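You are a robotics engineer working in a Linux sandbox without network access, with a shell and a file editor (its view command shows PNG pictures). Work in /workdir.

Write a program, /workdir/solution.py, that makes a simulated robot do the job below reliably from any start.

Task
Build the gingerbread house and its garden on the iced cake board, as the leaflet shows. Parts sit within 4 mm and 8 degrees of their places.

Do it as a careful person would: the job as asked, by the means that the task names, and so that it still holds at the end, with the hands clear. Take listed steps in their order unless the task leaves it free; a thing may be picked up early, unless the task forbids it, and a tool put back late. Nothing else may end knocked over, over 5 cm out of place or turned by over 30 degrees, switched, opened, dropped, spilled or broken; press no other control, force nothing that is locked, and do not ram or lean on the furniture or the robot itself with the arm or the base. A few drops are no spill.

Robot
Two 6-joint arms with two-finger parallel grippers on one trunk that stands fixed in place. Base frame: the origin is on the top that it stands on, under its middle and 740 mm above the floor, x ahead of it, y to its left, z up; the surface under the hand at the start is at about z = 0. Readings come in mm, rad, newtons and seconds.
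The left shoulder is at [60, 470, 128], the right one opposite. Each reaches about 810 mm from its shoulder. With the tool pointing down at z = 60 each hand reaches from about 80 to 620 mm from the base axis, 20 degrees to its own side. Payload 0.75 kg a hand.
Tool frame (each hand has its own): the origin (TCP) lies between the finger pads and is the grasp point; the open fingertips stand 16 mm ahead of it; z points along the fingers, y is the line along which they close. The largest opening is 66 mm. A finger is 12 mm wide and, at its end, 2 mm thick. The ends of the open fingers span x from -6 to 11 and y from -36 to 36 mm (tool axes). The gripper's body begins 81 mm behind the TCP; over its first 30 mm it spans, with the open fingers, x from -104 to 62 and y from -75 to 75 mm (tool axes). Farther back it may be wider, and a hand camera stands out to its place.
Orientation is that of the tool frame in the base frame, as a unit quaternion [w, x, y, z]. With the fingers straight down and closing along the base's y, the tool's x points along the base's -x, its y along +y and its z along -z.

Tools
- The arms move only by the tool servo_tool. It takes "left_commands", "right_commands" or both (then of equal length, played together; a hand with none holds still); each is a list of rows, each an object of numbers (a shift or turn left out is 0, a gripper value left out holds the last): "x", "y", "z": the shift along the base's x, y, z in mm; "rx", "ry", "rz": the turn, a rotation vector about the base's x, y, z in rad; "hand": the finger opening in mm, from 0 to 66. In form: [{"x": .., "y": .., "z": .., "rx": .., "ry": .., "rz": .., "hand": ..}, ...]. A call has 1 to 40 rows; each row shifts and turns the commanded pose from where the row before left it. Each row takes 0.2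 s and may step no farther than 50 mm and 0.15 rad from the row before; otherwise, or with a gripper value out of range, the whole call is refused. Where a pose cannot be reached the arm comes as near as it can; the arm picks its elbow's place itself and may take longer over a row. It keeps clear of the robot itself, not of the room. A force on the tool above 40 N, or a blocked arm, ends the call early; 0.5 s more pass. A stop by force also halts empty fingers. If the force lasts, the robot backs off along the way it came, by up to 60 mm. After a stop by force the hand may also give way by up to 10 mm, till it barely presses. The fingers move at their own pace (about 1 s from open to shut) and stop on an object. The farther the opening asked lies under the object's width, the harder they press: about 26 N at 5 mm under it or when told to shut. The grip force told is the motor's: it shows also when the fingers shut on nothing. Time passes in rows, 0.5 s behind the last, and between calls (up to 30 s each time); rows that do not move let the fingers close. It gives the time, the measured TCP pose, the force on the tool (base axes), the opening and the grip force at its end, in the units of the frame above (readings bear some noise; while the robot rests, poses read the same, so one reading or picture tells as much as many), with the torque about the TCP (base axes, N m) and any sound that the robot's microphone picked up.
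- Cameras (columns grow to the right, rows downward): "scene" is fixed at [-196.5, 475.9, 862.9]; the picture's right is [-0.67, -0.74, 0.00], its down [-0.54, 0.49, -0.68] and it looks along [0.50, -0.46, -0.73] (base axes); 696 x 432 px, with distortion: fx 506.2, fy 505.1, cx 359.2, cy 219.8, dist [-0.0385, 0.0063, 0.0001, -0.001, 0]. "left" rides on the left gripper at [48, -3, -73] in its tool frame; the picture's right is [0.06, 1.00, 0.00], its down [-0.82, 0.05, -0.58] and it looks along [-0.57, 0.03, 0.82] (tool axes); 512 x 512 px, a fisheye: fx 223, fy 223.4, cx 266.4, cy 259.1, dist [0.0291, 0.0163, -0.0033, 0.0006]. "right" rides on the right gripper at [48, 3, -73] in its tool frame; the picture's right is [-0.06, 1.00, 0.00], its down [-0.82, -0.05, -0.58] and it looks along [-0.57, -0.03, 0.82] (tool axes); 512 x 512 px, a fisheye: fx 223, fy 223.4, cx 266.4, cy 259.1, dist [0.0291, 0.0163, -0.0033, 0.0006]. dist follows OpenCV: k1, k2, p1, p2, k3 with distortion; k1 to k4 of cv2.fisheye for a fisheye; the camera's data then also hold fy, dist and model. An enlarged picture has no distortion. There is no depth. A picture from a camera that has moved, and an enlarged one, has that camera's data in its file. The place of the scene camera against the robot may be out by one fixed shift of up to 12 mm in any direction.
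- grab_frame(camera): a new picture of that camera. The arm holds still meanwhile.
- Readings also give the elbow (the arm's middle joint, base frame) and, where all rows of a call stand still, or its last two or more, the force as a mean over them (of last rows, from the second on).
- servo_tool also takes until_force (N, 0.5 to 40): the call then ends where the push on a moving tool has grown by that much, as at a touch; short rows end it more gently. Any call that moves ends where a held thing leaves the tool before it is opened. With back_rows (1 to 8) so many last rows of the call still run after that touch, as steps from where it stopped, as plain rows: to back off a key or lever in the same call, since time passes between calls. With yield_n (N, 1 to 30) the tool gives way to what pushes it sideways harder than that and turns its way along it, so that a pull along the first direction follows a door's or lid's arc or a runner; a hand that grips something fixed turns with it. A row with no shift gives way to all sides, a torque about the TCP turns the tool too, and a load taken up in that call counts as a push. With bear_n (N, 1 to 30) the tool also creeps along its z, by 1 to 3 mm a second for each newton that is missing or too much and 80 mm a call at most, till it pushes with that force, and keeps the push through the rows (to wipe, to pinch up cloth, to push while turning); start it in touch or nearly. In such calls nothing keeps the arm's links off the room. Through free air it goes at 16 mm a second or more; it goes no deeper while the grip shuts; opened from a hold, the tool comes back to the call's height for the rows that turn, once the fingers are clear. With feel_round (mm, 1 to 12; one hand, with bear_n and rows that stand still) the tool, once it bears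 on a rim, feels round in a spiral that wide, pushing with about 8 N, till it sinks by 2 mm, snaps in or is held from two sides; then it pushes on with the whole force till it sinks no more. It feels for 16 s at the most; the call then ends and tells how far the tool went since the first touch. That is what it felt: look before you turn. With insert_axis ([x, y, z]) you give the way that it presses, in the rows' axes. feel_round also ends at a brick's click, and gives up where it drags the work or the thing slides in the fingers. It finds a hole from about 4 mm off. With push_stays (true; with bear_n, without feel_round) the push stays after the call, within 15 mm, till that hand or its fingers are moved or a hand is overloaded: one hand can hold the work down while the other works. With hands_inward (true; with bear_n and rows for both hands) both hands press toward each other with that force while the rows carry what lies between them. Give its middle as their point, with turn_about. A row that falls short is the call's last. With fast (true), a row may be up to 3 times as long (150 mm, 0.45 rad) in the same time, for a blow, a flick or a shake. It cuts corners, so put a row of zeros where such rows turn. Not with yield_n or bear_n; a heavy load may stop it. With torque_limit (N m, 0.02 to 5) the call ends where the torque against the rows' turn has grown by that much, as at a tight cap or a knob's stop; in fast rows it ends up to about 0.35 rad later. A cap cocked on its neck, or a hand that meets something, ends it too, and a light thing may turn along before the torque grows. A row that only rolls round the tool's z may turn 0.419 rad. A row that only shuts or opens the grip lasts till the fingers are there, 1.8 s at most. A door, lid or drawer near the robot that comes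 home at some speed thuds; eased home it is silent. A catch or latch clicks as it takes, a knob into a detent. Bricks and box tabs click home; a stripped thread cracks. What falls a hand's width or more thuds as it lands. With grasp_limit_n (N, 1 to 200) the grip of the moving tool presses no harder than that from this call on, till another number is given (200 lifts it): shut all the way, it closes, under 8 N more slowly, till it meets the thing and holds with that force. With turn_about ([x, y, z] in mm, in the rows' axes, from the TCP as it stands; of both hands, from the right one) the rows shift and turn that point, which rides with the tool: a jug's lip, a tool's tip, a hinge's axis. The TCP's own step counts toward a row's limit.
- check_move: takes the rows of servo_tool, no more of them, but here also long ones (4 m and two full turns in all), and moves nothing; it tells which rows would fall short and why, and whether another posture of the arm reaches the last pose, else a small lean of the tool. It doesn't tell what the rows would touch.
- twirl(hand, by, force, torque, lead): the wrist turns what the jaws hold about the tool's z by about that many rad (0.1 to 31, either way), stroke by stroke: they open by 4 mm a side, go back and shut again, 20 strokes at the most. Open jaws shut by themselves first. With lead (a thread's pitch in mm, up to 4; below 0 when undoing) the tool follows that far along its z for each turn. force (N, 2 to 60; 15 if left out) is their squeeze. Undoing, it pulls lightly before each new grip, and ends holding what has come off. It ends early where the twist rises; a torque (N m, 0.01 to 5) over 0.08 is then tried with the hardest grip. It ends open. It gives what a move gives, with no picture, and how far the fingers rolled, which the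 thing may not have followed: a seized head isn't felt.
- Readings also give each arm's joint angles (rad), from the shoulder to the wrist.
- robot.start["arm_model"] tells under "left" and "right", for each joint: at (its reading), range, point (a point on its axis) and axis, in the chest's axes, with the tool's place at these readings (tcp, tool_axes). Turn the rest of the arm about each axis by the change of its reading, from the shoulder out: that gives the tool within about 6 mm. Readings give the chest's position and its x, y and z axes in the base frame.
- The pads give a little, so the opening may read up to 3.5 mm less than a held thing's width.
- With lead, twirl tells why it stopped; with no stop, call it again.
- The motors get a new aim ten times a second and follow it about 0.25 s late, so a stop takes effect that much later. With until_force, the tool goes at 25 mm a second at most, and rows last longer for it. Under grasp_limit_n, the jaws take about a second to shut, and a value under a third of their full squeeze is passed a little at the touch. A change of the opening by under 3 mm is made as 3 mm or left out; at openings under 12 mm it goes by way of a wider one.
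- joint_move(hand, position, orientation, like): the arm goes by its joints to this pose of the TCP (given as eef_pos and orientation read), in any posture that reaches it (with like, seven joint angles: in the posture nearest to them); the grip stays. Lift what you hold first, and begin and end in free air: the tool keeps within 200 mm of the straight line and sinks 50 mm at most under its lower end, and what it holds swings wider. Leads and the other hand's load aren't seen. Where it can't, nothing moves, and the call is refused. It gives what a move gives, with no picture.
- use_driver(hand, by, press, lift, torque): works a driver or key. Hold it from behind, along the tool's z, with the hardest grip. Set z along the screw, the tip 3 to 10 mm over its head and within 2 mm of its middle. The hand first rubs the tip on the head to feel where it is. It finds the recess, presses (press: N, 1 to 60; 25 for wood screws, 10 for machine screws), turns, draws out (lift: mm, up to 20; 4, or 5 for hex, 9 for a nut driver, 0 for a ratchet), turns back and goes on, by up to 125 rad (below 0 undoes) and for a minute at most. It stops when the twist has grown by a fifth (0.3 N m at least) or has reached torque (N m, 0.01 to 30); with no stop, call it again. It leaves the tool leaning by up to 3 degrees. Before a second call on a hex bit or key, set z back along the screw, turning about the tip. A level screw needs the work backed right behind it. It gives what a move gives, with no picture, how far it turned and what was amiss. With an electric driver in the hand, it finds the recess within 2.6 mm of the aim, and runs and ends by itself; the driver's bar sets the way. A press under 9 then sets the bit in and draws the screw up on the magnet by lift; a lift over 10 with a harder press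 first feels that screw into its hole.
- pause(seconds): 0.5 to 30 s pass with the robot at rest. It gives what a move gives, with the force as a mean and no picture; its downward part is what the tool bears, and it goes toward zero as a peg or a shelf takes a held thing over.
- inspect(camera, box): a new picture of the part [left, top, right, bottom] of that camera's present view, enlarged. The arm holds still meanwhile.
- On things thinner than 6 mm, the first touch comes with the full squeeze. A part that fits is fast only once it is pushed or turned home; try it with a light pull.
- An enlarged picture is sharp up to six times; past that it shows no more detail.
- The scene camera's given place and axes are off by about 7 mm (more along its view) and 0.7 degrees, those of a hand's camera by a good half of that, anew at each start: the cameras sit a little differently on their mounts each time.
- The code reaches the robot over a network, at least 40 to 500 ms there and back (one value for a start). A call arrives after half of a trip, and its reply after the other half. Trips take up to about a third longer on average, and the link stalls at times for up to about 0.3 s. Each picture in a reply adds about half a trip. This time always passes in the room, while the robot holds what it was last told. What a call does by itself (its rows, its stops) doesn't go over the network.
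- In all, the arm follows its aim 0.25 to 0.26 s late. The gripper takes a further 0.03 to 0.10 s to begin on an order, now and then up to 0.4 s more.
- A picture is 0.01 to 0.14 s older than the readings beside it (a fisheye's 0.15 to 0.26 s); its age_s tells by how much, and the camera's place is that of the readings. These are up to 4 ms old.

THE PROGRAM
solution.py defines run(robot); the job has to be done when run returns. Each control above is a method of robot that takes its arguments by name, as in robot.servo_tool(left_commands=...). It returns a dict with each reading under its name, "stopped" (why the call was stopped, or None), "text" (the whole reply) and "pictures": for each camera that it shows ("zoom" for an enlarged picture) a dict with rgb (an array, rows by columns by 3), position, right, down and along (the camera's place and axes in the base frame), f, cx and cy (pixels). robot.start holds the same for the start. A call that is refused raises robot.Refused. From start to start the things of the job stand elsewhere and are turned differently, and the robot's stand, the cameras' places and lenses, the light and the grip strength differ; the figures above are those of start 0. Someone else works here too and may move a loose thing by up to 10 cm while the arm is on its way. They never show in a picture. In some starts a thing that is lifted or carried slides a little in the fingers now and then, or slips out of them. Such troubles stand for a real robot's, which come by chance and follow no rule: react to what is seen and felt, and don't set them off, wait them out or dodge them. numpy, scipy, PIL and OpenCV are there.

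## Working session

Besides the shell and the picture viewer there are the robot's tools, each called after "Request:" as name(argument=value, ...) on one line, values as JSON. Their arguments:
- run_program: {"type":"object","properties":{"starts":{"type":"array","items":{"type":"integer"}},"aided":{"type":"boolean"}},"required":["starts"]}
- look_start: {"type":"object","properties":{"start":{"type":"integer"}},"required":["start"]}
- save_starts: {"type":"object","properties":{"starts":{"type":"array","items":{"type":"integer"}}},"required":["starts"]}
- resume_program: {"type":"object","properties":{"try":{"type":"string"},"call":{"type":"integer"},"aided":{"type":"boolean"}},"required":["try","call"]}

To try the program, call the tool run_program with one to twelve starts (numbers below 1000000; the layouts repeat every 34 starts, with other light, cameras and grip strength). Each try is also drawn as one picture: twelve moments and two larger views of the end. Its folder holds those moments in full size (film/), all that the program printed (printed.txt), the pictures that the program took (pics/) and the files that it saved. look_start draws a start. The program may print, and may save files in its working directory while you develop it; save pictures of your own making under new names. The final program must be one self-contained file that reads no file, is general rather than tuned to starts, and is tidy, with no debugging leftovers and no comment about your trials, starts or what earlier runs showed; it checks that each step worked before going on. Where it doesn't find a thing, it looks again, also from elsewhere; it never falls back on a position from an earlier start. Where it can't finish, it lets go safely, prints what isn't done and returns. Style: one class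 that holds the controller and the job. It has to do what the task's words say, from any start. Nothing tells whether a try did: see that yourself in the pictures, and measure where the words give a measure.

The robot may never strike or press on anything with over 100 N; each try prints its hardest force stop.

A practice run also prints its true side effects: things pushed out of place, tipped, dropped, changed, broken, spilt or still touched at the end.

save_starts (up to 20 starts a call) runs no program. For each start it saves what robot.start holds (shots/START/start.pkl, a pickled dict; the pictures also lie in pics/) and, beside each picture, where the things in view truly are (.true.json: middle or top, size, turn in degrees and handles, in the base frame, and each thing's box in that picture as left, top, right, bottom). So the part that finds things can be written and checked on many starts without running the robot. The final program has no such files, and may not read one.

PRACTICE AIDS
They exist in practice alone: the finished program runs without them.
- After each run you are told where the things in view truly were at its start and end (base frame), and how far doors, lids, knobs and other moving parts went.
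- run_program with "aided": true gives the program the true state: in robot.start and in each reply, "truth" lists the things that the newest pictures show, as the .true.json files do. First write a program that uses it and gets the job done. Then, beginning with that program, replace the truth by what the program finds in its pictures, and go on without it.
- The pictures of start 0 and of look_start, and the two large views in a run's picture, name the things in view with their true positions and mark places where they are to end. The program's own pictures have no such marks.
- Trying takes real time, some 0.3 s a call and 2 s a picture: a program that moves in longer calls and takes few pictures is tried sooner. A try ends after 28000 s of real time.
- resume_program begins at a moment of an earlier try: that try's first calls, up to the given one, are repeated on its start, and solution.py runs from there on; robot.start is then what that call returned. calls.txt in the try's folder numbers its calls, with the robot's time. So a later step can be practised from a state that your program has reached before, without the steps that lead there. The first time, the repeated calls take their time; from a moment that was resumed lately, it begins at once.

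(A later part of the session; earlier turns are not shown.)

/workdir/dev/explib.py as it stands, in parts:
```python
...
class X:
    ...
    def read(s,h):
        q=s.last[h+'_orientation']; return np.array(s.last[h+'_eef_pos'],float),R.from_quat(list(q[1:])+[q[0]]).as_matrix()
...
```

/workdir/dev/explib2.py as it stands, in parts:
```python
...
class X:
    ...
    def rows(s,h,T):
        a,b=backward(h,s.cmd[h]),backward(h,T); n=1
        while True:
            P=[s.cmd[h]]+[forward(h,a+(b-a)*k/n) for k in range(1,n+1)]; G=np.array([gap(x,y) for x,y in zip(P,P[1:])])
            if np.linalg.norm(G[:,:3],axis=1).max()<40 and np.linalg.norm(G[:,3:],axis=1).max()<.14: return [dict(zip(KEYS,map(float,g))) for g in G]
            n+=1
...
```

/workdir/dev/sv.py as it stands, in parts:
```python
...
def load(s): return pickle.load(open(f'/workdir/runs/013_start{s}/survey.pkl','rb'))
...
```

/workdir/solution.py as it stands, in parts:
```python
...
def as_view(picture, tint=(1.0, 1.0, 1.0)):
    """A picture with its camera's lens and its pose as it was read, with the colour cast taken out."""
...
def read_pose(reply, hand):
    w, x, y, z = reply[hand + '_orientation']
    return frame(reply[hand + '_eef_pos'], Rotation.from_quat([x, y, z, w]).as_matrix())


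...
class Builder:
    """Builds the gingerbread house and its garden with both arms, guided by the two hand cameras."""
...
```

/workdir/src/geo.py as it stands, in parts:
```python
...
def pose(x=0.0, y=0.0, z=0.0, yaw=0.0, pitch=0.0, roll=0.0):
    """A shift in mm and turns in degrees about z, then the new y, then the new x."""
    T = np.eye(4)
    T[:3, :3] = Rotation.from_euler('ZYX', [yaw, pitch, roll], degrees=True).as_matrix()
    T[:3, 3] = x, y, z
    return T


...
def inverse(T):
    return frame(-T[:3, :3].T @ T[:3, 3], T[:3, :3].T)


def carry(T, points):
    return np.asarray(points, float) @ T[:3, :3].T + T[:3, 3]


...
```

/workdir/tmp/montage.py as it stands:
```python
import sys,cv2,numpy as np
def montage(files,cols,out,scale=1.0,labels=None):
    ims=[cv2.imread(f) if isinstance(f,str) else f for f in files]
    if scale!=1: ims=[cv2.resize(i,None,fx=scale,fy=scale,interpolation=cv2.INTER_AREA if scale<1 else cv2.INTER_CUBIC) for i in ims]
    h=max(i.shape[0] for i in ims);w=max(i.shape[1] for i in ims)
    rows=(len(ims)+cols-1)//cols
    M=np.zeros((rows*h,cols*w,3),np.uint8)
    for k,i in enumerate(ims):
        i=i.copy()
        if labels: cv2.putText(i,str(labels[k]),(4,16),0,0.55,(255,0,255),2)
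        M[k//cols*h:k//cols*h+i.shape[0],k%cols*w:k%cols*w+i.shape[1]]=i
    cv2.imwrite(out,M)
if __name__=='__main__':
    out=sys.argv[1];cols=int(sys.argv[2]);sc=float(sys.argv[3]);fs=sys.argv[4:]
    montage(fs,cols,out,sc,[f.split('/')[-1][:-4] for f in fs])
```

```bash
cd /workdir/runs; for s in 36 37 38 39; do echo == $s; grep -E "ROUTE|PLACED|TROUBLE|CAL|SURVEY|DOWN|NOWAY" 014_start$s/log.txt | sed 's/array//g' | cut -c1-170; done
```

```text
== 36
[27 43s] CAL left 7 [0.88 0.81 0.74] [ 0.03 -0.04 -0.01  0.4  -1.58  2.29 -0.01  0.    0.19  0.05] [ 4.63 -3.14 -3.   -0.45  0.26  0.  ]
[50 82s] CAL right 7 [0.98 0.96 1.  ] [-1.12 -0.23  0.21  1.42  1.03 -0.65  0.02  0.03  0.08  0.22] [ 0.54  2.03  7.54  0.07 -0.34  0.41]
[80 196s] SURVEY 12 views 17 found
[80 196s] ROUTE window gable [('left', ([ 0.,  0., 92.]), ([ 0.,  0., -1.]))] 0.004226118764748765
[116 264s] DOWN 0 height -0.0
[121 270s] PLACED window gable attempt 0 True miss 0.81 mm 0.32 deg
[121 271s] ROUTE doorway gable [('left', ([ 0.,  0., 92.]), ([ 0.,  0., -1.]))] 0.0021090265774033057
[164 340s] DOWN 0 height 0.2
[169 347s] PLACED doorway gable attempt 0 True miss 0.77 mm 0.18 deg
[169 350s] ROUTE wall [('left', ([ 0.,  0., 46.]), ([ 0.,  0., -1.]))] 1.3983309701161077
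[235 460s] DOWN 0 height 0.4
[240 467s] PLACED wall attempt 0 True miss 1.88 mm 0.59 deg
[240 468s] ROUTE wall [('left', ([ 0.,  0., 46.]), ([ 0.,  0., -1.]))] 1.1202579397219277
[308 573s] DOWN 0 height 4.0
[327 607s] DOWN 1 height 0.5
[332 615s] PLACED wall attempt 1 True miss 1.67 mm 0.34 deg
[332 615s] ROUTE door [('right', ([ 5.,  0., 31.]), ([-0.26,  0.  , -0.97]))] 0.504895750358425
[381 691s] DOWN 0 height 3.1
[399 718s] DOWN 1 height 1.1
[404 724s] PLACED door attempt 1 True miss 0.93 mm 1.53 deg
[404 724s] ROUTE roof [('left', ([ 0.,  0., 14.]), ([-0.13, -0.22, -0.97]))] 1.3720700032435715
[450 803s] DOWN 0 height 1.4
[455 813s] PLACED roof attempt 0 True miss 5.37 mm 6.03 deg
[455 813s] TROUBLE roof the roof does not sit in its place
[455 814s] ROUTE roof [('left', ([ 0.,  0., 14.]), ([-0.  , -0.26, -0.97]))] 1.4119205215968926
[493 879s] DOWN 0 height 2.9
[517 927s] DOWN 1 height -0.3
[522 937s] PLACED roof attempt 1 True miss 1.73 mm 0.06 deg
[522 941s] ROUTE roof [('left', ([ 0.,  0., 14.]), ([ 0.13,  0.22, -0.97])), ('right', ([-50.,   3.,   3.]), ([0.87, 0.5 , 0.  ])), ('left', ([-0.,  0., 16.]), ([ 0.35, -
[594 1076s] DOWN 0 height 3.2
[614 1113s] DOWN 1 height 0.6
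[619 1125s] PLACED roof attempt 1 False miss 3.93 mm 5.53 deg
[619 1125s] TROUBLE roof the roof does not sit in its place
[650 1203s] SURVEY 12 views 10 found
[678 1309s] SURVEY 25 views 10 found
[706 1444s] SURVEY 37 views 10 found
[739 1529s] TROUBLE roof a move was stopped: stopped in row 6 (right hand): the arm was blocked; the commanded pose is now the measured one
[769 1614s] SURVEY 12 views 10 found
[797 1722s] SURVEY 25 views 10 found
[825 1859s] SURVEY 37 views 10 found
[858 1937s] TROUBLE roof a move was stopped: stopped in row 4 (right hand): the arm was blocked; the commanded pose is now the measured one
[888 2021s] SURVEY 12 views 10 found
[916 2134s] SURVEY 25 views 10 found
[944 2266s] SURVEY 37 views 10 found
[977 2342s] TROUBLE roof a move was stopped: stopped in row 5 (right hand): the arm was blocked; the commanded pose is now the measured one
== 37
[25 40s] CAL left 6 [0.93 0.89 0.84] [-0.19 -0.09 -0.09  0.86 -0.55  1.27  0.02  0.23  0.01 -0.15] [-4.94  2.55  3.79  0.21  0.2  -0.45]
[46 76s] CAL right 6 [1.07 1.06 1.02] [ 0.44 -0.46  0.56 -0.99 -2.29  2.05  0.01 -0.01  0.1  -0.1 ] [ 2.6  -0.52 -6.1   0.16  0.16  0.22]
[74 191s] SURVEY 12 views 17 found
[74 191s] ROUTE window gable [('left', ([-0.,  0., 92.]), ([ 0.26,  0.  , -0.97]))] 0.2756525349414978
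[113 260s] DOWN 0 height -0.1
[118 267s] PLACED window gable attempt 0 True miss 0.64 mm 0.24 deg
[118 267s] ROUTE doorway gable [('left', ([ 0.,  0., 92.]), ([ 0.,  0., -1.]))] 0.0005070418711070612
[160 337s] DOWN 0 height 0.2
[165 344s] PLACED doorway gable attempt 0 True miss 0.38 mm 0.27 deg
[165 352s] ROUTE wall [('left', ([52.,  0., 46.]), ([-0.5 ,  0.  , -0.87]))] 12.319588348832973
[226 456s] DOWN 0 height 0.2
[231 464s] PLACED wall attempt 0 True miss 1.42 mm 0.31 deg
[231 464s] ROUTE wall [('left', ([ 0.,  0., 46.]), ([ 0.,  0., -1.]))] 1.5625063304347302
[286 548s] DOWN 0 height -2.1
[291 556s] PLACED wall attempt 0 True miss 0.83 mm 0.60 deg
[291 556s] ROUTE door [('right', ([ 5.,  0., 26.]), ([-0.26,  0.  , -0.97]))] 0.5511500727241335
[335 623s] DOWN 0 height 0.6
[340 629s] PLACED door attempt 0 True miss 0.52 mm 0.20 deg
[340 630s] ROUTE roof [('left', ([ 0.,  0., 16.]), ([-0.  , -0.87, -0.5 ]))] 4.712282061701947
[383 707s] DOWN 0 height 0.5
[388 718s] PLACED roof attempt 0 True miss 1.90 mm 3.54 deg
[388 718s] ROUTE roof [('left', ([ 0.,  0., 14.]), ([-0.  , -0.26, -0.97]))] 0.9936978630798536
[435 795s] DOWN 0 height 1.3
[440 806s] PLACED roof attempt 0 False miss 3.31 mm 1.69 deg
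[440 806s] TROUBLE roof the roof does not sit in its place
[468 878s] SURVEY 12 views 11 found
[468 878s] ROUTE roof [('left', ([ 0.,  0., 14.]), ([-0.  , -0.26, -0.97]))] 1.2837206666010579
[490 909s] TROUBLE roof the fingers do not get round the roof
[493 914s] ROUTE roof [('left', ([ 0.,  0., 14.]), ([-0.13, -0.22, -0.97]))] 1.5068583299651248
[508 933s] TROUBLE roof the fingers do not get round the roof
[511 939s] ROUTE roof [('left', ([ 0.,  0., 14.]), ([-0.13, -0.22, -0.97]))] 1.568534191195782
[530 965s] TROUBLE roof the fingers do not get round the roof
[533 970s] ROUTE roof [('left', ([ 0.,  0., 14.]), ([-0.  , -0.26, -0.97]))] 1.6025561680675855
[575 1037s] DOWN 0 height 19.4
[603 1081s] DOWN 1 height -0.2
[608 1090s] PLACED roof attempt 1 False miss 4.51 mm 9.44 deg
[608 1090s] TROUBLE roof the roof does not sit in its place
[636 1160s] SURVEY 12 views 11 found
[636 1160s] ROUTE roof [('left', ([ 0.,  0., 14.]), ([-0.  , -0.26, -0.97]))] 1.2884085421526688
[682 1239s] DOWN 0 height 1.1
[687 1249s] PLACED roof attempt 0 False miss 2.28 mm 9.52 deg
[687 1249s] TROUBLE roof the roof does not sit in its place
== 38
[25 41s] CAL left 6 [0.94 0.94 0.91] [ 0.62  0.25 -0.28 -0.09 -0.67  2.76 -0.02  0.14 -0.07 -0.13] [-1.34 -2.85 -5.23  0.06  0.1   0.05]
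[46 79s] CAL right 6 [0.99 0.99 0.95] [-1.   -0.05 -1.04  0.37  0.56  0.08  0.03 -0.14  0.27  0.29] [-5.08  2.3  13.33  0.02  0.26  0.24]
[74 201s] SURVEY 12 views 15 found
[102 327s] SURVEY 25 views 15 found
[130 486s] SURVEY 37 views 15 found
== 39
[25 38s] CAL left 6 [0.93 0.88 0.82] [-0.95 -0.29  0.12  0.48  1.01 -2.14  0.01 -0.    0.25 -0.  ] [-1.76  1.76  6.99  0.31  0.29 -0.16]
[46 72s] CAL right 6 [1.15 1.12 1.06] [-0.3  -0.11  0.07  0.48  1.26 -1.6   0.04  0.1   0.09  0.23] [ 0.15  1.72  0.2   0.14  0.3  -0.  ]
[76 185s] SURVEY 12 views 17 found
[76 186s] ROUTE window gable [('left', ([-0.,  0., 92.]), ([ 0.26,  0.  , -0.97]))] 0.2794040395946251
[91 228s] NOWAY 14.0 right [ 17. -14.  98.  -0.  96.  17.] [ 82.  52.  54. -67.  89. 109.] [(6, 40.0), (14, 26.8)]
[114 262s] DOWN 0 height -0.0
[119 268s] PLACED window gable attempt 0 True miss 0.82 mm 0.12 deg
[119 268s] ROUTE doorway gable [('left', ([ 0.,  0., 92.]), ([ 0.,  0., -1.]))] 0.0018991955737648336
[162 335s] DOWN 0 height 0.1
[167 342s] PLACED doorway gable attempt 0 True miss 0.32 mm 0.14 deg
[167 351s] ROUTE wall [('left', ([52.,  0., 46.]), ([-0.5 ,  0.  , -0.87]))] 12.130785295937168
[235 451s] DOWN 0 height 0.3
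[240 460s] PLACED wall attempt 0 True miss 1.13 mm 0.13 deg
[240 461s] ROUTE wall [('left', ([ 0.,  0., 46.]), ([ 0.,  0., -1.]))] 1.1948396430258397
[310 556s] DOWN 0 height 0.0
[315 563s] PLACED wall attempt 0 True miss 0.79 mm 0.14 deg
[315 564s] ROUTE door [('right', ([ 0.,  0., 31.]), ([-0.26,  0.  , -0.97]))] 0.4607546829039712
[351 619s] DOWN 0 height 0.4
[356 625s] PLACED door attempt 0 True miss 1.15 mm 0.38 deg
[356 626s] ROUTE roof [('right', ([ 0.,  0., 14.]), ([-0.22, -0.13, -0.97]))] 1.3959479996427828
[402 698s] DOWN 0 height -2.0
[407 708s] PLACED roof attempt 0 True miss 1.13 mm 0.30 deg
[407 709s] ROUTE roof [('left', ([ 0.,  0., 16.]), ([-0.  , -0.71, -0.71]))] 2.7715265442408814
[459 791s] DOWN 0 height 1.0
[464 800s] PLACED roof attempt 0 False miss 3.37 mm 5.32 deg
[464 800s] TROUBLE roof the roof does not sit in its place
[496 880s] SURVEY 12 views 11 found
[496 880s] ROUTE roof [('left', ([ 0.,  0., 14.]), ([-0.  , -0.26, -0.97]))] 1.1970262159428606
[520 923s] TROUBLE roof the fingers did not shut on the roof
[553 1007s] SURVEY 12 views 11 found
[553 1007s] ROUTE roof [('left', ([ 0.,  0., 14.]), ([-0.  , -0.26, -0.97]))] 1.408633955632293
[576 1035s] TROUBLE roof the fingers do not get round the roof
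[579 1040s] ROUTE roof [('left', ([ 0.,  0., 14.]), ([ 0.,  0., -1.]))] 1.8987087708601662
[633 1119s] DOWN 0 height -1.0
[638 1128s] PLACED roof attempt 0 False miss 2.75 mm 1.70 deg
[638 1128s] TROUBLE roof the roof does not sit in its place
[669 1197s] SURVEY 12 views 11 found
[669 1198s] ROUTE roof [('left', ([ 0.,  0., 14.]), ([-0.13, -0.22, -0.97]))] 1.8361871607884956
[720 1283s] DOWN 0 height 1.8
[725 1291s] PLACED roof attempt 0 True miss 0.74 mm 0.64 deg
[725 1291s] ROUTE chimney [('right', ([ 0.,  0., 24.]), ([-0.26,  0.  , -0.97]))] 0.28660110369710856
[763 1353s] DOWN 0 height -1.4
[768 1361s] PLACED chimney attempt 0 True miss 1.04 mm 0.43 deg
[768 1362s] ROUTE split-top tree [('right', ([ 0.,  0., 24.]), ([ 0.,  0., -1.]))] 0.2636264722466256
[813 1445s] DOWN 0 height -0.0
[818 1454s] PLACED split-top tree attempt 0 True miss 0.23 mm 0.27 deg
[818 1456s] ROUTE split-top tree [('right', ([-9.,  0., 28.]), ([ 0.71,  0.  , -0.71])), ('left', ([ 9.,  0., 42.]), ([-0.5 ,  0.  , -0.87]))] 10.178046859022494
[882 1573s] DOWN 0 height 10.0
[909 1608s] DOWN 1 height -0.1
[914 1618s] PLACED split-top tree attempt 1 True miss 4.60 mm 5.78 deg
[914 1618s] TROUBLE split-top tree the split-top tree does not sit in its place
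[914 1619s] ROUTE split-top tree [('left', ([-9.,  0., 50.]), ([-0.26,  0.  , -0.97]))] 3.437702324723073
[918 1627s] TROUBLE split-top tree the split-top tree is not where it was
[951 1701s] SURVEY 12 views 8 found
[951 1701s] ROUTE split-top tree [('left', ([ 9.,  0., 37.]), ([-0.26,  0.  , -0.97]))] 1.6847183038730364
[955 1711s] TROUBLE split-top tree the split-top tree is not where it was
[989 1786s] SURVEY 12 views 8 found
[989 1786s] ROUTE split-top tree [('left', ([ 9.,  0., 37.]), ([-0.26,  0.  , -0.97]))] 1.6234774722943435
[993 1796s] TROUBLE split-top tree the split-top tree is not where it was
[1027 1870s] SURVEY 12 views 8 found
[1027 1870s] ROUTE split-top tree [('left', ([ 9.,  0., 37.]), ([-0.26,  0.  , -0.97]))] 1.7200387465498748
[1031 1881s] TROUBLE split-top tree the split-top tree is not where it was
[1065 1955s] SURVEY 12 views 8 found
[1065 1955s] ROUTE split-top tree [('left', ([ 9.,  0., 37.]), ([-0.26,  0.  , -0.97]))] 1.6547621856668422
[1069 1966s] TROUBLE split-top tree the split-top tree is not where it was
```

```bash
cd /workdir/runs/014_start36; awk -F'[][ ]' '$2>=404 && $2<=455' log.txt | grep -v "^  File\|^    " | cut -c1-170 | sed "s/'//g" | grep -v " app " ; python3 ../../tmp/montage.py ../../tmp/m.jpg 4 0.9 $(ls v04[0-5]*.jpg | awk -F'v' '$2+0>404 && $2+0<=455' | tail -12)
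```

```text
[404 723s]   see r board q0.68 [156/357 0.59] moved [0. 0. 0.] [-0.  0.  0.] 
[404 724s]   see l board q0.85 [301/390 0.22] moved [-0.  0.  0.] [ 0. -0.  0.] 
[404 724s]   see rl door q0.68 [41/143 0.09, 39/109 0.18] moved [-0.3 -0.2  0.3] [ 0.4 -0.7 -0.6] err [ 0.   0.4 -0. ] 0.2
[404 724s] PLACED door attempt 1 True miss 0.93 mm 1.53 deg
[404 724s] ROUTE roof [(left, array([ 0.,  0., 14.]), array([-0.13, -0.22, -0.97]))] 1.3720700032435715
[404 724s] way right 1 [ 17. -14.  98.  -0.  96.  17.]
[406 729s] way left 1 [ 61.  -4. 131.  10.  70.  27.]
[409 736s]   see l roof q0.87 [241/255 0.09] moved [0.5 3.3 2. ] [-2.  -2.1  0.9] err [-1.   2.7  0.5] 0.0
[414 740s]   see l roof q0.89 [222/231 0.10] moved [-0.   0.1  0. ] [ 0.  -0.1 -0. ] err [-0.9  2.8  0.5] 0.0
[423 748s] grasped 15.3 17.4 [-0.3   0.26  1.11] [-0.14 -0.08  0.27]
[424 751s] way left 2 [ 64.   0. 113.  15.  38. -70.]
[426 761s] way right 1 [  43.   43.   59.   56.   88. -137.]
[429 770s]   see lr roof q0.74 [118/165 0.90, 208/229 0.13] moved [-0.3 -0.5 -1.8] [0.9 0.8 0.4] err [-2.6 -0.6 -0.9] 1.2
[431 772s]   see l board q0.99 [172/178 0.29] moved [ 0.1 -0.   0. ] [ 0. -0.  0.] 
[431 772s]   see r board q0.85 [105/126 0.19] moved [0.1 0.1 0. ] [ 0. -0.  0.] 
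[431 772s]   see lr window gable q0.85 [15/21 0.99, 12/14 1.80] moved [-0.1  0.   0. ] [0.  0.  0.1] err [-0.8 -0.2  0.3] -0.3
[431 773s]   see lr doorway gable q0.76 [14/26 0.38, 141/154 0.16] moved [-0.1 -0.2 -0. ] [-0. -0. -0.] err [-0.6 -0.6  0.3] 0.2
[431 773s]   see lr roof q0.77 [111/162 0.77, 165/175 0.14] moved [-0.  0.  0.] [0.1 0.  0.1] err [-1.9  0.1 -0.7] 1.3
[435 777s]   see l board q0.98 [171/182 0.24] moved [ 0. -0.  0.] [ 0. -0.  0.] 
[435 777s]   see r board q0.84 [111/134 0.13] moved [0. 0. 0.] [ 0. -0. -0.] 
[435 778s]   see lr window gable q0.89 [20/26 0.82, 13/14 0.82] moved [-0.1 -0.  -0. ] [0.  0.  0.1] err [-0.8 -0.2  0.3] -0.3
[435 778s]   see lr doorway gable q0.78 [15/26 0.44, 151/167 0.11] moved [ 0.  0. -0.] [-0. -0. -0.] err [-0.6 -0.6  0.2] 0.2
[435 778s]   see lr roof q0.77 [121/168 0.74, 136/159 0.08] moved [0.1 0.1 0.1] [-0.1  0.1  0.2] err [-1.7  0.2 -0. ] 1.3
[439 783s]   down lost 0.0 [-0.42  1.34 13.74] [0.07 0.   0.32] [0.5, -2.5, 4.8]
[440 785s]   down lost 0.0 [ 0.68  1.05 10.81] [ 0.16 -0.17  0.23] [-1.0, 0.7, 5.0]
[441 787s]   down lost 0.0 [ 0.69 -0.77  8.21] [ 0.12 -0.13  0.12] [0.5, 3.4, 6.5]
[442 789s]   down lost 0.1 [ 1.26 -1.9   6.95] [-0.32 -0.3   0.38] [2.3, 2.1, 11.7]
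[443 791s]   down lost 0.0 [ 0.17 -1.31  4.84] [-0.4  -0.13  0.34] [2.1, -1.6, 9.2]
[444 793s]   down lost 0.3 [-0.09 -0.51  3.73] [-0.39 -0.15  0.36] [1.1, -1.3, 9.9]
[445 795s]   down lost 0.9 [ 0.82 -0.35  2.78] [-0.58 -0.3   0.3 ] [3.8, -5.4, 11.8]
[446 797s]   down lost 2.3 [ 0.51 -0.49  2.4 ] [-0.72 -0.42 -0.14] [1.7, 1.5, 16.1]
[447 798s]   down lost 3.1 [ 0.54 -0.47  1.56] [-0.56 -0.4   0.08] [1.9, 3.8, 14.8]
[450 802s]   see l board q0.99 [204/214 0.26] moved [ 0. -0.  0.] [ 0. -0.  0.] 
[450 802s]   see r board q0.77 [83/109 0.10] moved [-0. -0. -0.] [ 0. -0. -0.] 
[450 803s]   see lr window gable q0.89 [16/18 0.31, 0/0 9.00] moved [-0.  -0.1  0.1] [ 0.3  0.2 -0. ] err [ 0.8 -0.3  2.3] -0.3
[450 803s]   see lr doorway gable q0.69 [11/25 0.75, 97/144 0.13] moved [ 0.1 -0.2 -1. ] [-0.1  0.1 -0.1] err [-0.7 -0.8  1.2] 0.1
[450 803s]   see lr roof q0.73 [83/174 1.60, 96/125 0.27] moved [ 0.5  2.  -0.7] [ 8.2 -0.9  2. ] err [-1.6 -0.2 -1.5] 0.6
[450 803s] DOWN 0 height 1.4
[455 812s]   see l board q0.99 [232/244 0.27] moved [0. 0. 0.] [ 0. -0. -0.] 
[455 813s]   see r board q0.88 [114/138 0.12] moved [0. 0. 0.] [-0. -0.  0.] 
[455 813s]   see lr window gable q0.77 [19/25 0.48, 0/1 9.00] moved [-0.5  0.2  0.5] [ 0.1 -0.4  0.5] err [-1.1 -0.5  0.9] 0.2
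[455 813s]   see lr doorway gable q0.77 [21/31 0.45, 123/146 0.12] moved [-0.1  0.1  1. ] [ 0.1 -0.1 -0.4] err [-0.8 -0.6  0.3] 0.6
[455 813s]   see lr roof q0.83 [220/240 0.20, 155/167 0.31] moved [-2.4  3.8  3.3] [-1.6  2.  -3. ] err [-0.6 -0.3 -0.7] 0.6
[455 813s] PLACED roof attempt 0 True miss 5.37 mm 6.03 deg
[455 813s] TROUBLE roof the roof does not sit in its place
[455 814s] ROUTE roof [(left, array([ 0.,  0., 14.]), array([-0.  , -0.26, -0.97]))] 1.4119205215968926
[455 814s] way right 1 [ 17. -14.  98.  -0.  96.  17.]
```

View /workdir/tmp/m.jpg

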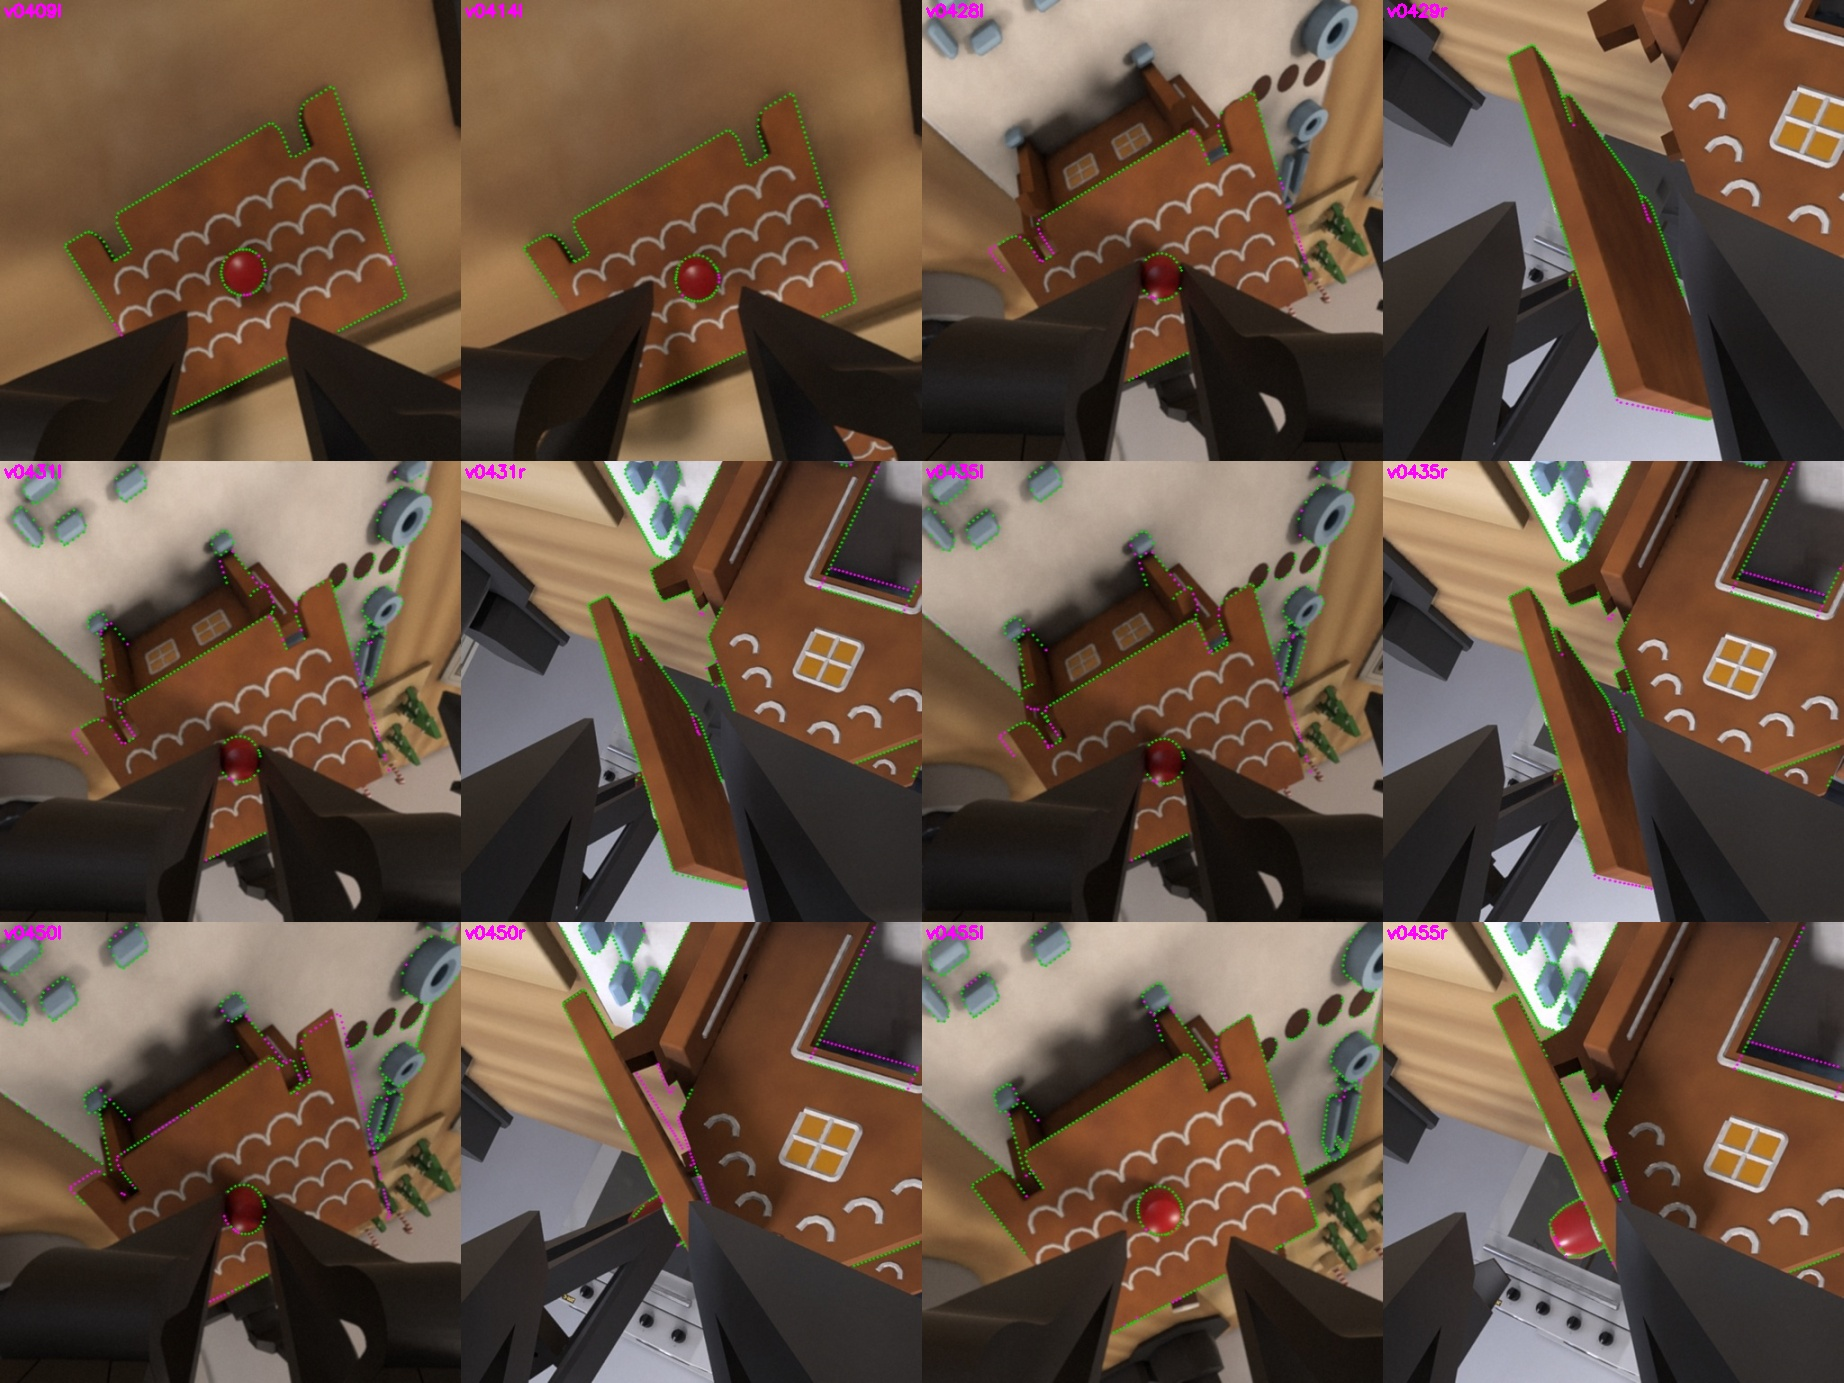

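```bash
cd /workdir/dev; cat > truthlog.py <<'E'
from dv import *
run=sys.argv[1]; lo,hi=int(sys.argv[2]),int(sys.argv[3]); pat=sys.argv[4].split(',')
R=pickle.load(open(f'/workdir/runs/{run}/rows.pkl','rb')); B=None
for n,(name,k,r) in enumerate(R,1):
    if r.get('pictures') and r.get('truth'):
        b=[t for t in r['truth'] if 'board' in t['name']]
        if b: B=pose(*b[0]['centre'][:2],0,b[0]['yaw']); by=b[0]['yaw']
        if lo<=n<=hi and B is not None:
            print(n,k['camera'][0],b and (b[0]['centre'],by),[(t['name'][-9:],carry(inverse(B),t['centre']).round(1).tolist(),round((t['yaw']-by+90)%180-90,1),t['size']) for t in r['truth'] if any(p in t['name'] for p in pat) and np.linalg.norm(carry(inverse(B),t['centre'])[:2])<150])
E
python3 truthlog.py 014_start36 428 525 roof | cut -c1-200; python3 truthlog.py 014_start36 428 455 gable | cut -c1-250; python3 - <<'E'
import pickle
R=pickle.load(open('/workdir/runs/014_start36/rows.pkl','rb'))
print([t for t in R[454][2]['truth'] if 'roof' in t['name'] or 'board' in t['name']])
E
```

```text
428 l ([263.0, 13.0, 15.0], 86.0) [('read roof', [42.2, 42.0, 129.0], 89.0, [116.0, 84.0, 24.0])]
429 r ([263.0, 13.0, 15.0], 86.0) [('read roof', [42.2, 42.0, 129.0], 89.0, [116.0, 84.0, 24.0])]
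430 l ([263.0, 13.0, 15.0], 86.0) [('read roof', [42.2, 42.0, 129.0], 89.0, [116.0, 84.0, 24.0])]
431 r ([263.0, 13.0, 15.0], 86.0) [('read roof', [42.2, 42.0, 129.0], 89.0, [116.0, 84.0, 24.0])]
434 l ([263.0, 13.0, 15.0], 86.0) [('read roof', [39.2, 41.8, 123.0], 89.0, [116.0, 84.0, 24.0])]
435 r ([263.0, 13.0, 15.0], 86.0) [('read roof', [39.2, 41.8, 123.0], 89.0, [116.0, 84.0, 24.0])]
449 l ([263.0, 13.0, 15.0], 86.0) [('read roof', [40.2, 41.9, 103.0], -89.0, [116.0, 84.0, 24.0])]
450 r ([263.0, 13.0, 15.0], 86.0) [('read roof', [40.2, 41.9, 103.0], -89.0, [116.0, 84.0, 24.0])]
454 l ([263.0, 13.0, 15.0], 86.0) [('read roof', [43.0, 44.1, 104.0], 88.0, [116.0, 84.0, 24.0])]
455 r ([263.0, 13.0, 15.0], 86.0) [('read roof', [43.0, 44.1, 104.0], 88.0, [116.0, 84.0, 24.0])]
460 l ([263.0, 13.0, 15.0], 86.0) [('read roof', [43.0, 44.1, 104.0], 88.0, [116.0, 84.0, 24.0])]
464 l ([263.0, 13.0, 15.0], 86.0) [('read roof', [43.0, 44.1, 104.0], 88.0, [116.0, 84.0, 24.0])]
472 l ([263.0, 13.0, 15.0], 86.0) [('read roof', [42.1, 43.0, 129.0], 89.0, [116.0, 84.0, 24.0])]
473 r ([263.0, 13.0, 15.0], 86.0) [('read roof', [42.1, 43.0, 129.0], 89.0, [116.0, 84.0, 24.0])]
474 l ([263.0, 13.0, 15.0], 86.0) [('read roof', [42.2, 42.0, 129.0], 89.0, [116.0, 84.0, 24.0])]
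475 r ([263.0, 13.0, 15.0], 86.0) [('read roof', [42.2, 42.0, 128.0], 89.0, [116.0, 84.0, 24.0])]
478 l ([263.0, 13.0, 15.0], 86.0) [('read roof', [38.0, 43.8, 124.0], -90.0, [116.0, 84.0, 24.0])]
479 r ([263.0, 13.0, 15.0], 86.0) [('read roof', [38.0, 43.8, 124.0], -90.0, [116.0, 84.0, 24.0])]
492 l ([263.0, 12.0, 15.0], 86.0) [('read roof', [40.2, 40.9, 103.0], -88.0, [116.0, 84.0, 24.0])]
493 r ([263.0, 12.0, 15.0], 86.0) [('read roof', [40.2, 40.9, 104.0], -88.0, [116.0, 84.0, 24.0])]
500 l ([263.0, 12.0, 15.0], 86.0) [('read roof', [38.0, 43.8, 113.0], -90.0, [116.0, 84.0, 24.0])]
501 r ([263.0, 12.0, 15.0], 86.0) [('read roof', [38.0, 43.8, 113.0], -90.0, [116.0, 84.0, 24.0])]
516 l ([263.0, 12.0, 15.0], 86.0) [('read roof', [38.1, 42.8, 98.0], -89.0, [116.0, 84.0, 24.0])]
517 r ([263.0, 12.0, 15.0], 86.0) [('read roof', [38.2, 41.8, 99.0], -89.0, [116.0, 84.0, 24.0])]
521 l ([263.0, 12.0, 15.0], 86.0) [('read roof', [38.8, 46.8, 100.0], -90.0, [116.0, 84.0, 24.0])]
522 r ([263.0, 12.0, 15.0], 86.0) [('read roof', [38.8, 46.8, 100.0], -90.0, [116.0, 84.0, 24.0])]
428 l ([263.0, 13.0, 15.0], 86.0) [('way gable', [-0.3, 5.0, 68.0], 0.0, [129.0, 7.0, 108.0]), ('dow gable', [0.1, 84.2, 68.0], 0.0, [129.0, 7.0, 108.0])]
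429 r ([263.0, 13.0, 15.0], 86.0) [('way gable', [-0.3, 5.0, 68.0], 0.0, [129.0, 7.0, 108.0]), ('dow gable', [0.1, 84.2, 68.0], 0.0, [129.0, 7.0, 108.0])]
430 l ([263.0, 13.0, 15.0], 86.0) [('way gable', [-0.3, 5.0, 68.0], 0.0, [129.0, 7.0, 108.0]), ('dow gable', [0.1, 84.2, 68.0], 0.0, [129.0, 7.0, 108.0])]
431 r ([263.0, 13.0, 15.0], 86.0) [('way gable', [-0.3, 5.0, 68.0], 0.0, [129.0, 7.0, 108.0]), ('dow gable', [0.1, 84.2, 68.0], 0.0, [129.0, 7.0, 108.0])]
434 l ([263.0, 13.0, 15.0], 86.0) [('way gable', [-0.3, 5.0, 68.0], 0.0, [129.0, 7.0, 108.0]), ('dow gable', [0.1, 84.2, 68.0], 0.0, [129.0, 7.0, 108.0])]
435 r ([263.0, 13.0, 15.0], 86.0) [('way gable', [-0.3, 5.0, 68.0], 0.0, [129.0, 7.0, 108.0]), ('dow gable', [0.1, 84.2, 68.0], 0.0, [129.0, 7.0, 108.0])]
449 l ([263.0, 13.0, 15.0], 86.0) [('way gable', [-0.3, 5.0, 66.0], 0.0, [129.0, 7.0, 108.0]), ('dow gable', [-1.9, 84.1, 66.0], 0.0, [129.0, 7.0, 108.0])]
450 r ([263.0, 13.0, 15.0], 86.0) [('way gable', [-0.3, 5.0, 66.0], 0.0, [129.0, 7.0, 108.0]), ('dow gable', [-1.9, 84.1, 66.0], 0.0, [129.0, 7.0, 108.0])]
454 l ([263.0, 13.0, 15.0], 86.0) [('way gable', [-0.3, 5.0, 68.0], -1.0, [129.0, 7.0, 108.0]), ('dow gable', [0.1, 85.2, 68.0], 0.0, [129.0, 7.0, 108.0])]
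455 r ([263.0, 13.0, 15.0], 86.0) [('way gable', [-0.3, 5.0, 68.0], -1.0, [129.0, 7.0, 108.0]), ('dow gable', [0.1, 85.2, 68.0], 0.0, [129.0, 7.0, 108.0])]
[{'name': 'iced cake board', 'centre': [263.0, 13.0, 15.0], 'size': [276.0, 236.0, 30.0], 'yaw': 86.0, 'tilt': 0, 'foot_top_z': [0.0, 30.0]}, {'name': 'gingerbread roof', 'centre': [237.0, 357.0, 22.0], 'size': [116.0, 84.0, 24.0], 'yaw': 91.0, 'tilt': 0, 'foot_top_z': [10.0, 35.0]}, {'name': 'gingerbread roof', 'centre': [222.0, 59.0, 104.0], 'size': [116.0, 84.0, 24.0], 'yaw': 174.0, 'tilt': 39, 'foot_top_z': [66.0, 141.0]}]
```

```bash
cd /workdir/runs/014_start36; ls pics | head -8; ls pics | wc -l; cat pics/$(ls pics | sed -n 9p) | head -c 600; echo; head -5 calls.txt | cut -c1-200; du -sh .; df -h /workdir | tail -1
```

```text
000_left.json
000_left.png
000_right.json
000_right.png
000_scene.json
000_scene.png
006_left.json
006_left.png
628
{"position": [250.2, 128.7, 286.2], "right": [0.7448, 0.6423, -0.1808], "down": [0.6201, -0.5663, 0.5429], "along": [0.2464, -0.5165, -0.8201], "f": 223.0, "cx": 266.4, "cy": 259.1, "fy": 223.4, "dist": [0.0291, 0.0163, -0.0033, 0.0006], "model": "fisheye", "age_s": 0.244}
1 1.1 s joint_move
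2 2.0 s joint_move
3 6.3 s servo_tool
4 10.7 s servo_tool
5 10.9 s grab_frame
297M	.
/dev/vda        252G  3.5G   78G   5% /
```

```bash
cd /workdir/dev; cat > replay.py <<'E'
"""replay.py run last : repeats a try from its records with its own solution.py; keeps the state before each measure in tmp/rp_<run>/"""
import sys,os,pickle,glob,json,importlib.util,copy,numpy as np,cv2
run=sys.argv[1]; first,last=int(sys.argv[2]),int(sys.argv[3]); D=f'/workdir/runs/{run}'; W=f'/workdir/tmp/rp_{run}'; os.makedirs(W,exist_ok=True); os.chdir(W)
spec=importlib.util.spec_from_file_location('S',D+'/solution.py'); S=importlib.util.module_from_spec(spec); spec.loader.exec_module(S)
rows=pickle.load(open(D+'/rows.pkl','rb'))
def img(n,c): return cv2.imread(glob.glob(f'{D}/pics/{n:03d}_{c}*.png')[0])[:,:,::-1].copy()
class Stop(BaseException): pass
class R:
    Refused=EOFError; n=0
    def __getattr__(s,name):
        def f(**k):
            if s.n>=min(last,len(rows)): raise Stop
            nm,kk,r=rows[s.n]; s.n+=1
            if nm!=name: print('DIVERGED',s.n,nm,name); raise Stop
            r=dict(r,text=''); r['pictures']={c:dict(p,rgb=img(s.n,c)) for c,p in (r.get('pictures') or {}).items()}; return r
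        return f
r=R()
if os.path.exists(D+'/start.pkl'): r.start=pickle.load(open(D+'/start.pkl','rb'))
else:
    r.start={'pictures':{c:dict(json.load(open(f'{D}/pics/000_{c}.json')),rgb=img(0,c)) for c in ('left','right')}}
    r.start.update({k:v for k,v in rows[0][2].items() if k!='pictures'})
    for h in ('left','right'):
        pic=next(x[2] for x in rows if x[2].get('pictures') and x[1]['camera']==h); p=list(pic['pictures'].values())[0]
        M=S.inverse(S.read_pose(pic,h))@S.as_view(dict(p,rgb=np.zeros((1,1,3)))).read; T=S.as_view(r.start['pictures'][h]).read@S.inverse(M)
        x,y,z,w=S.Rotation.from_matrix(T[:3,:3]).as_quat(); r.start[h+'_eef_pos']=T[:3,3]; r.start[h+'_orientation']=[w,x,y,z]
m=S.Builder.measure; count={}
def measure(self,views,thing,least=0.4):
    n=self.robot.n
    if n>=first:
        k=count[n]=count.get(n,-1)+1
        for v in self.belief.views: v.masks={}
        pickle.dump((dict(vars(self),robot=None,kinds=None),views,thing),open(f'm{n}_{k}.pkl','wb'))
    return m(self,views,thing,least)
S.Builder.measure=measure; S.watchdog=lambda s:None; S.Builder.dump_survey=lambda *a:None
try: S.run(r)
except Stop: pass
E
time python3 replay.py 014_start36 405 456 | tail -5; diff <(grep -E " see " ../runs/014_start36/log.txt | sed 's/ [0-9]*s\]//' | head -400) <(grep " see " ../tmp/rp_014_start36/log.txt | sed 's/ [0-9]*s\]//') | head; ls ../tmp/rp_014_start36/*.pkl | wc -l; du -sh ../tmp/rp_014_start36
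```

```text
1,226d0
< [5   see l board q0.79 ['382/418 0.33'] moved [ 1.4 -3.7  0. ] [ 0.  -0.  -0.8] 
< [7   see l board q0.84 ['365/412 0.34'] moved [-0.3 -0.5 -0. ] [-0.   0.   1.4] 
< [9   see l board q0.86 ['431/440 0.29'] moved [-0.5  0.2  0. ] [ 0.  -0.  -0.2] 
< [11   see l finger q0.84 ['126/128 0.13'] moved [ 0.6 -1.2 -2.3] [-0.2  0.1  0.6] 
< [11   see l finger q0.51 ['61/107 0.35'] moved [ 0.4 -0.7 -1.9] [-0.1 -0.  -0.2] 
< [14   see l board q0.88 ['418/441 0.37'] moved [-0.8  2.2  0. ] [ 0.  -0.   0.1] 
< [16   see l board q0.83 ['334/356 0.38'] moved [ 1.7 -2.4 -0. ] [-0.  -0.   0.3] 
< [18   see l finger q0.76 ['122/125 0.14'] moved [ 0.1 -0.   0.1] [-0. -0. -0.] 
< [18   see l finger q0.67 ['80/113 0.29'] moved [-0.  -0.  -0.1] [-0.  -0.  -0.1] 
0
4.0K	../tmp/rp_014_start36Traceback (most recent call last):
  File "/workdir/dev/replay.py", line 24, in <module>
    M=S.inverse(S.read_pose(pic,h))@S.as_view(dict(p,rgb=np.zeros((1,1,3)))).read; T=S.as_view(r.start['pictures'][h]).read@S.inverse(M)
                ~~~~~~~~~~~^^^^^^^
  File "/workdir/runs/014_start36/solution.py", line 1209, in read_pose
    w, x, y, z = reply[hand + '_orientation']
                 ~~~~~^^^^^^^^^^^^^^^^^^^^^^^
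KeyError: 'left_orientation'

real	0m0.853s
user	0m0.979s
sys	0m0.067s
ls: cannot access '../tmp/rp_014_start36/*.pkl': No such file or directory
```

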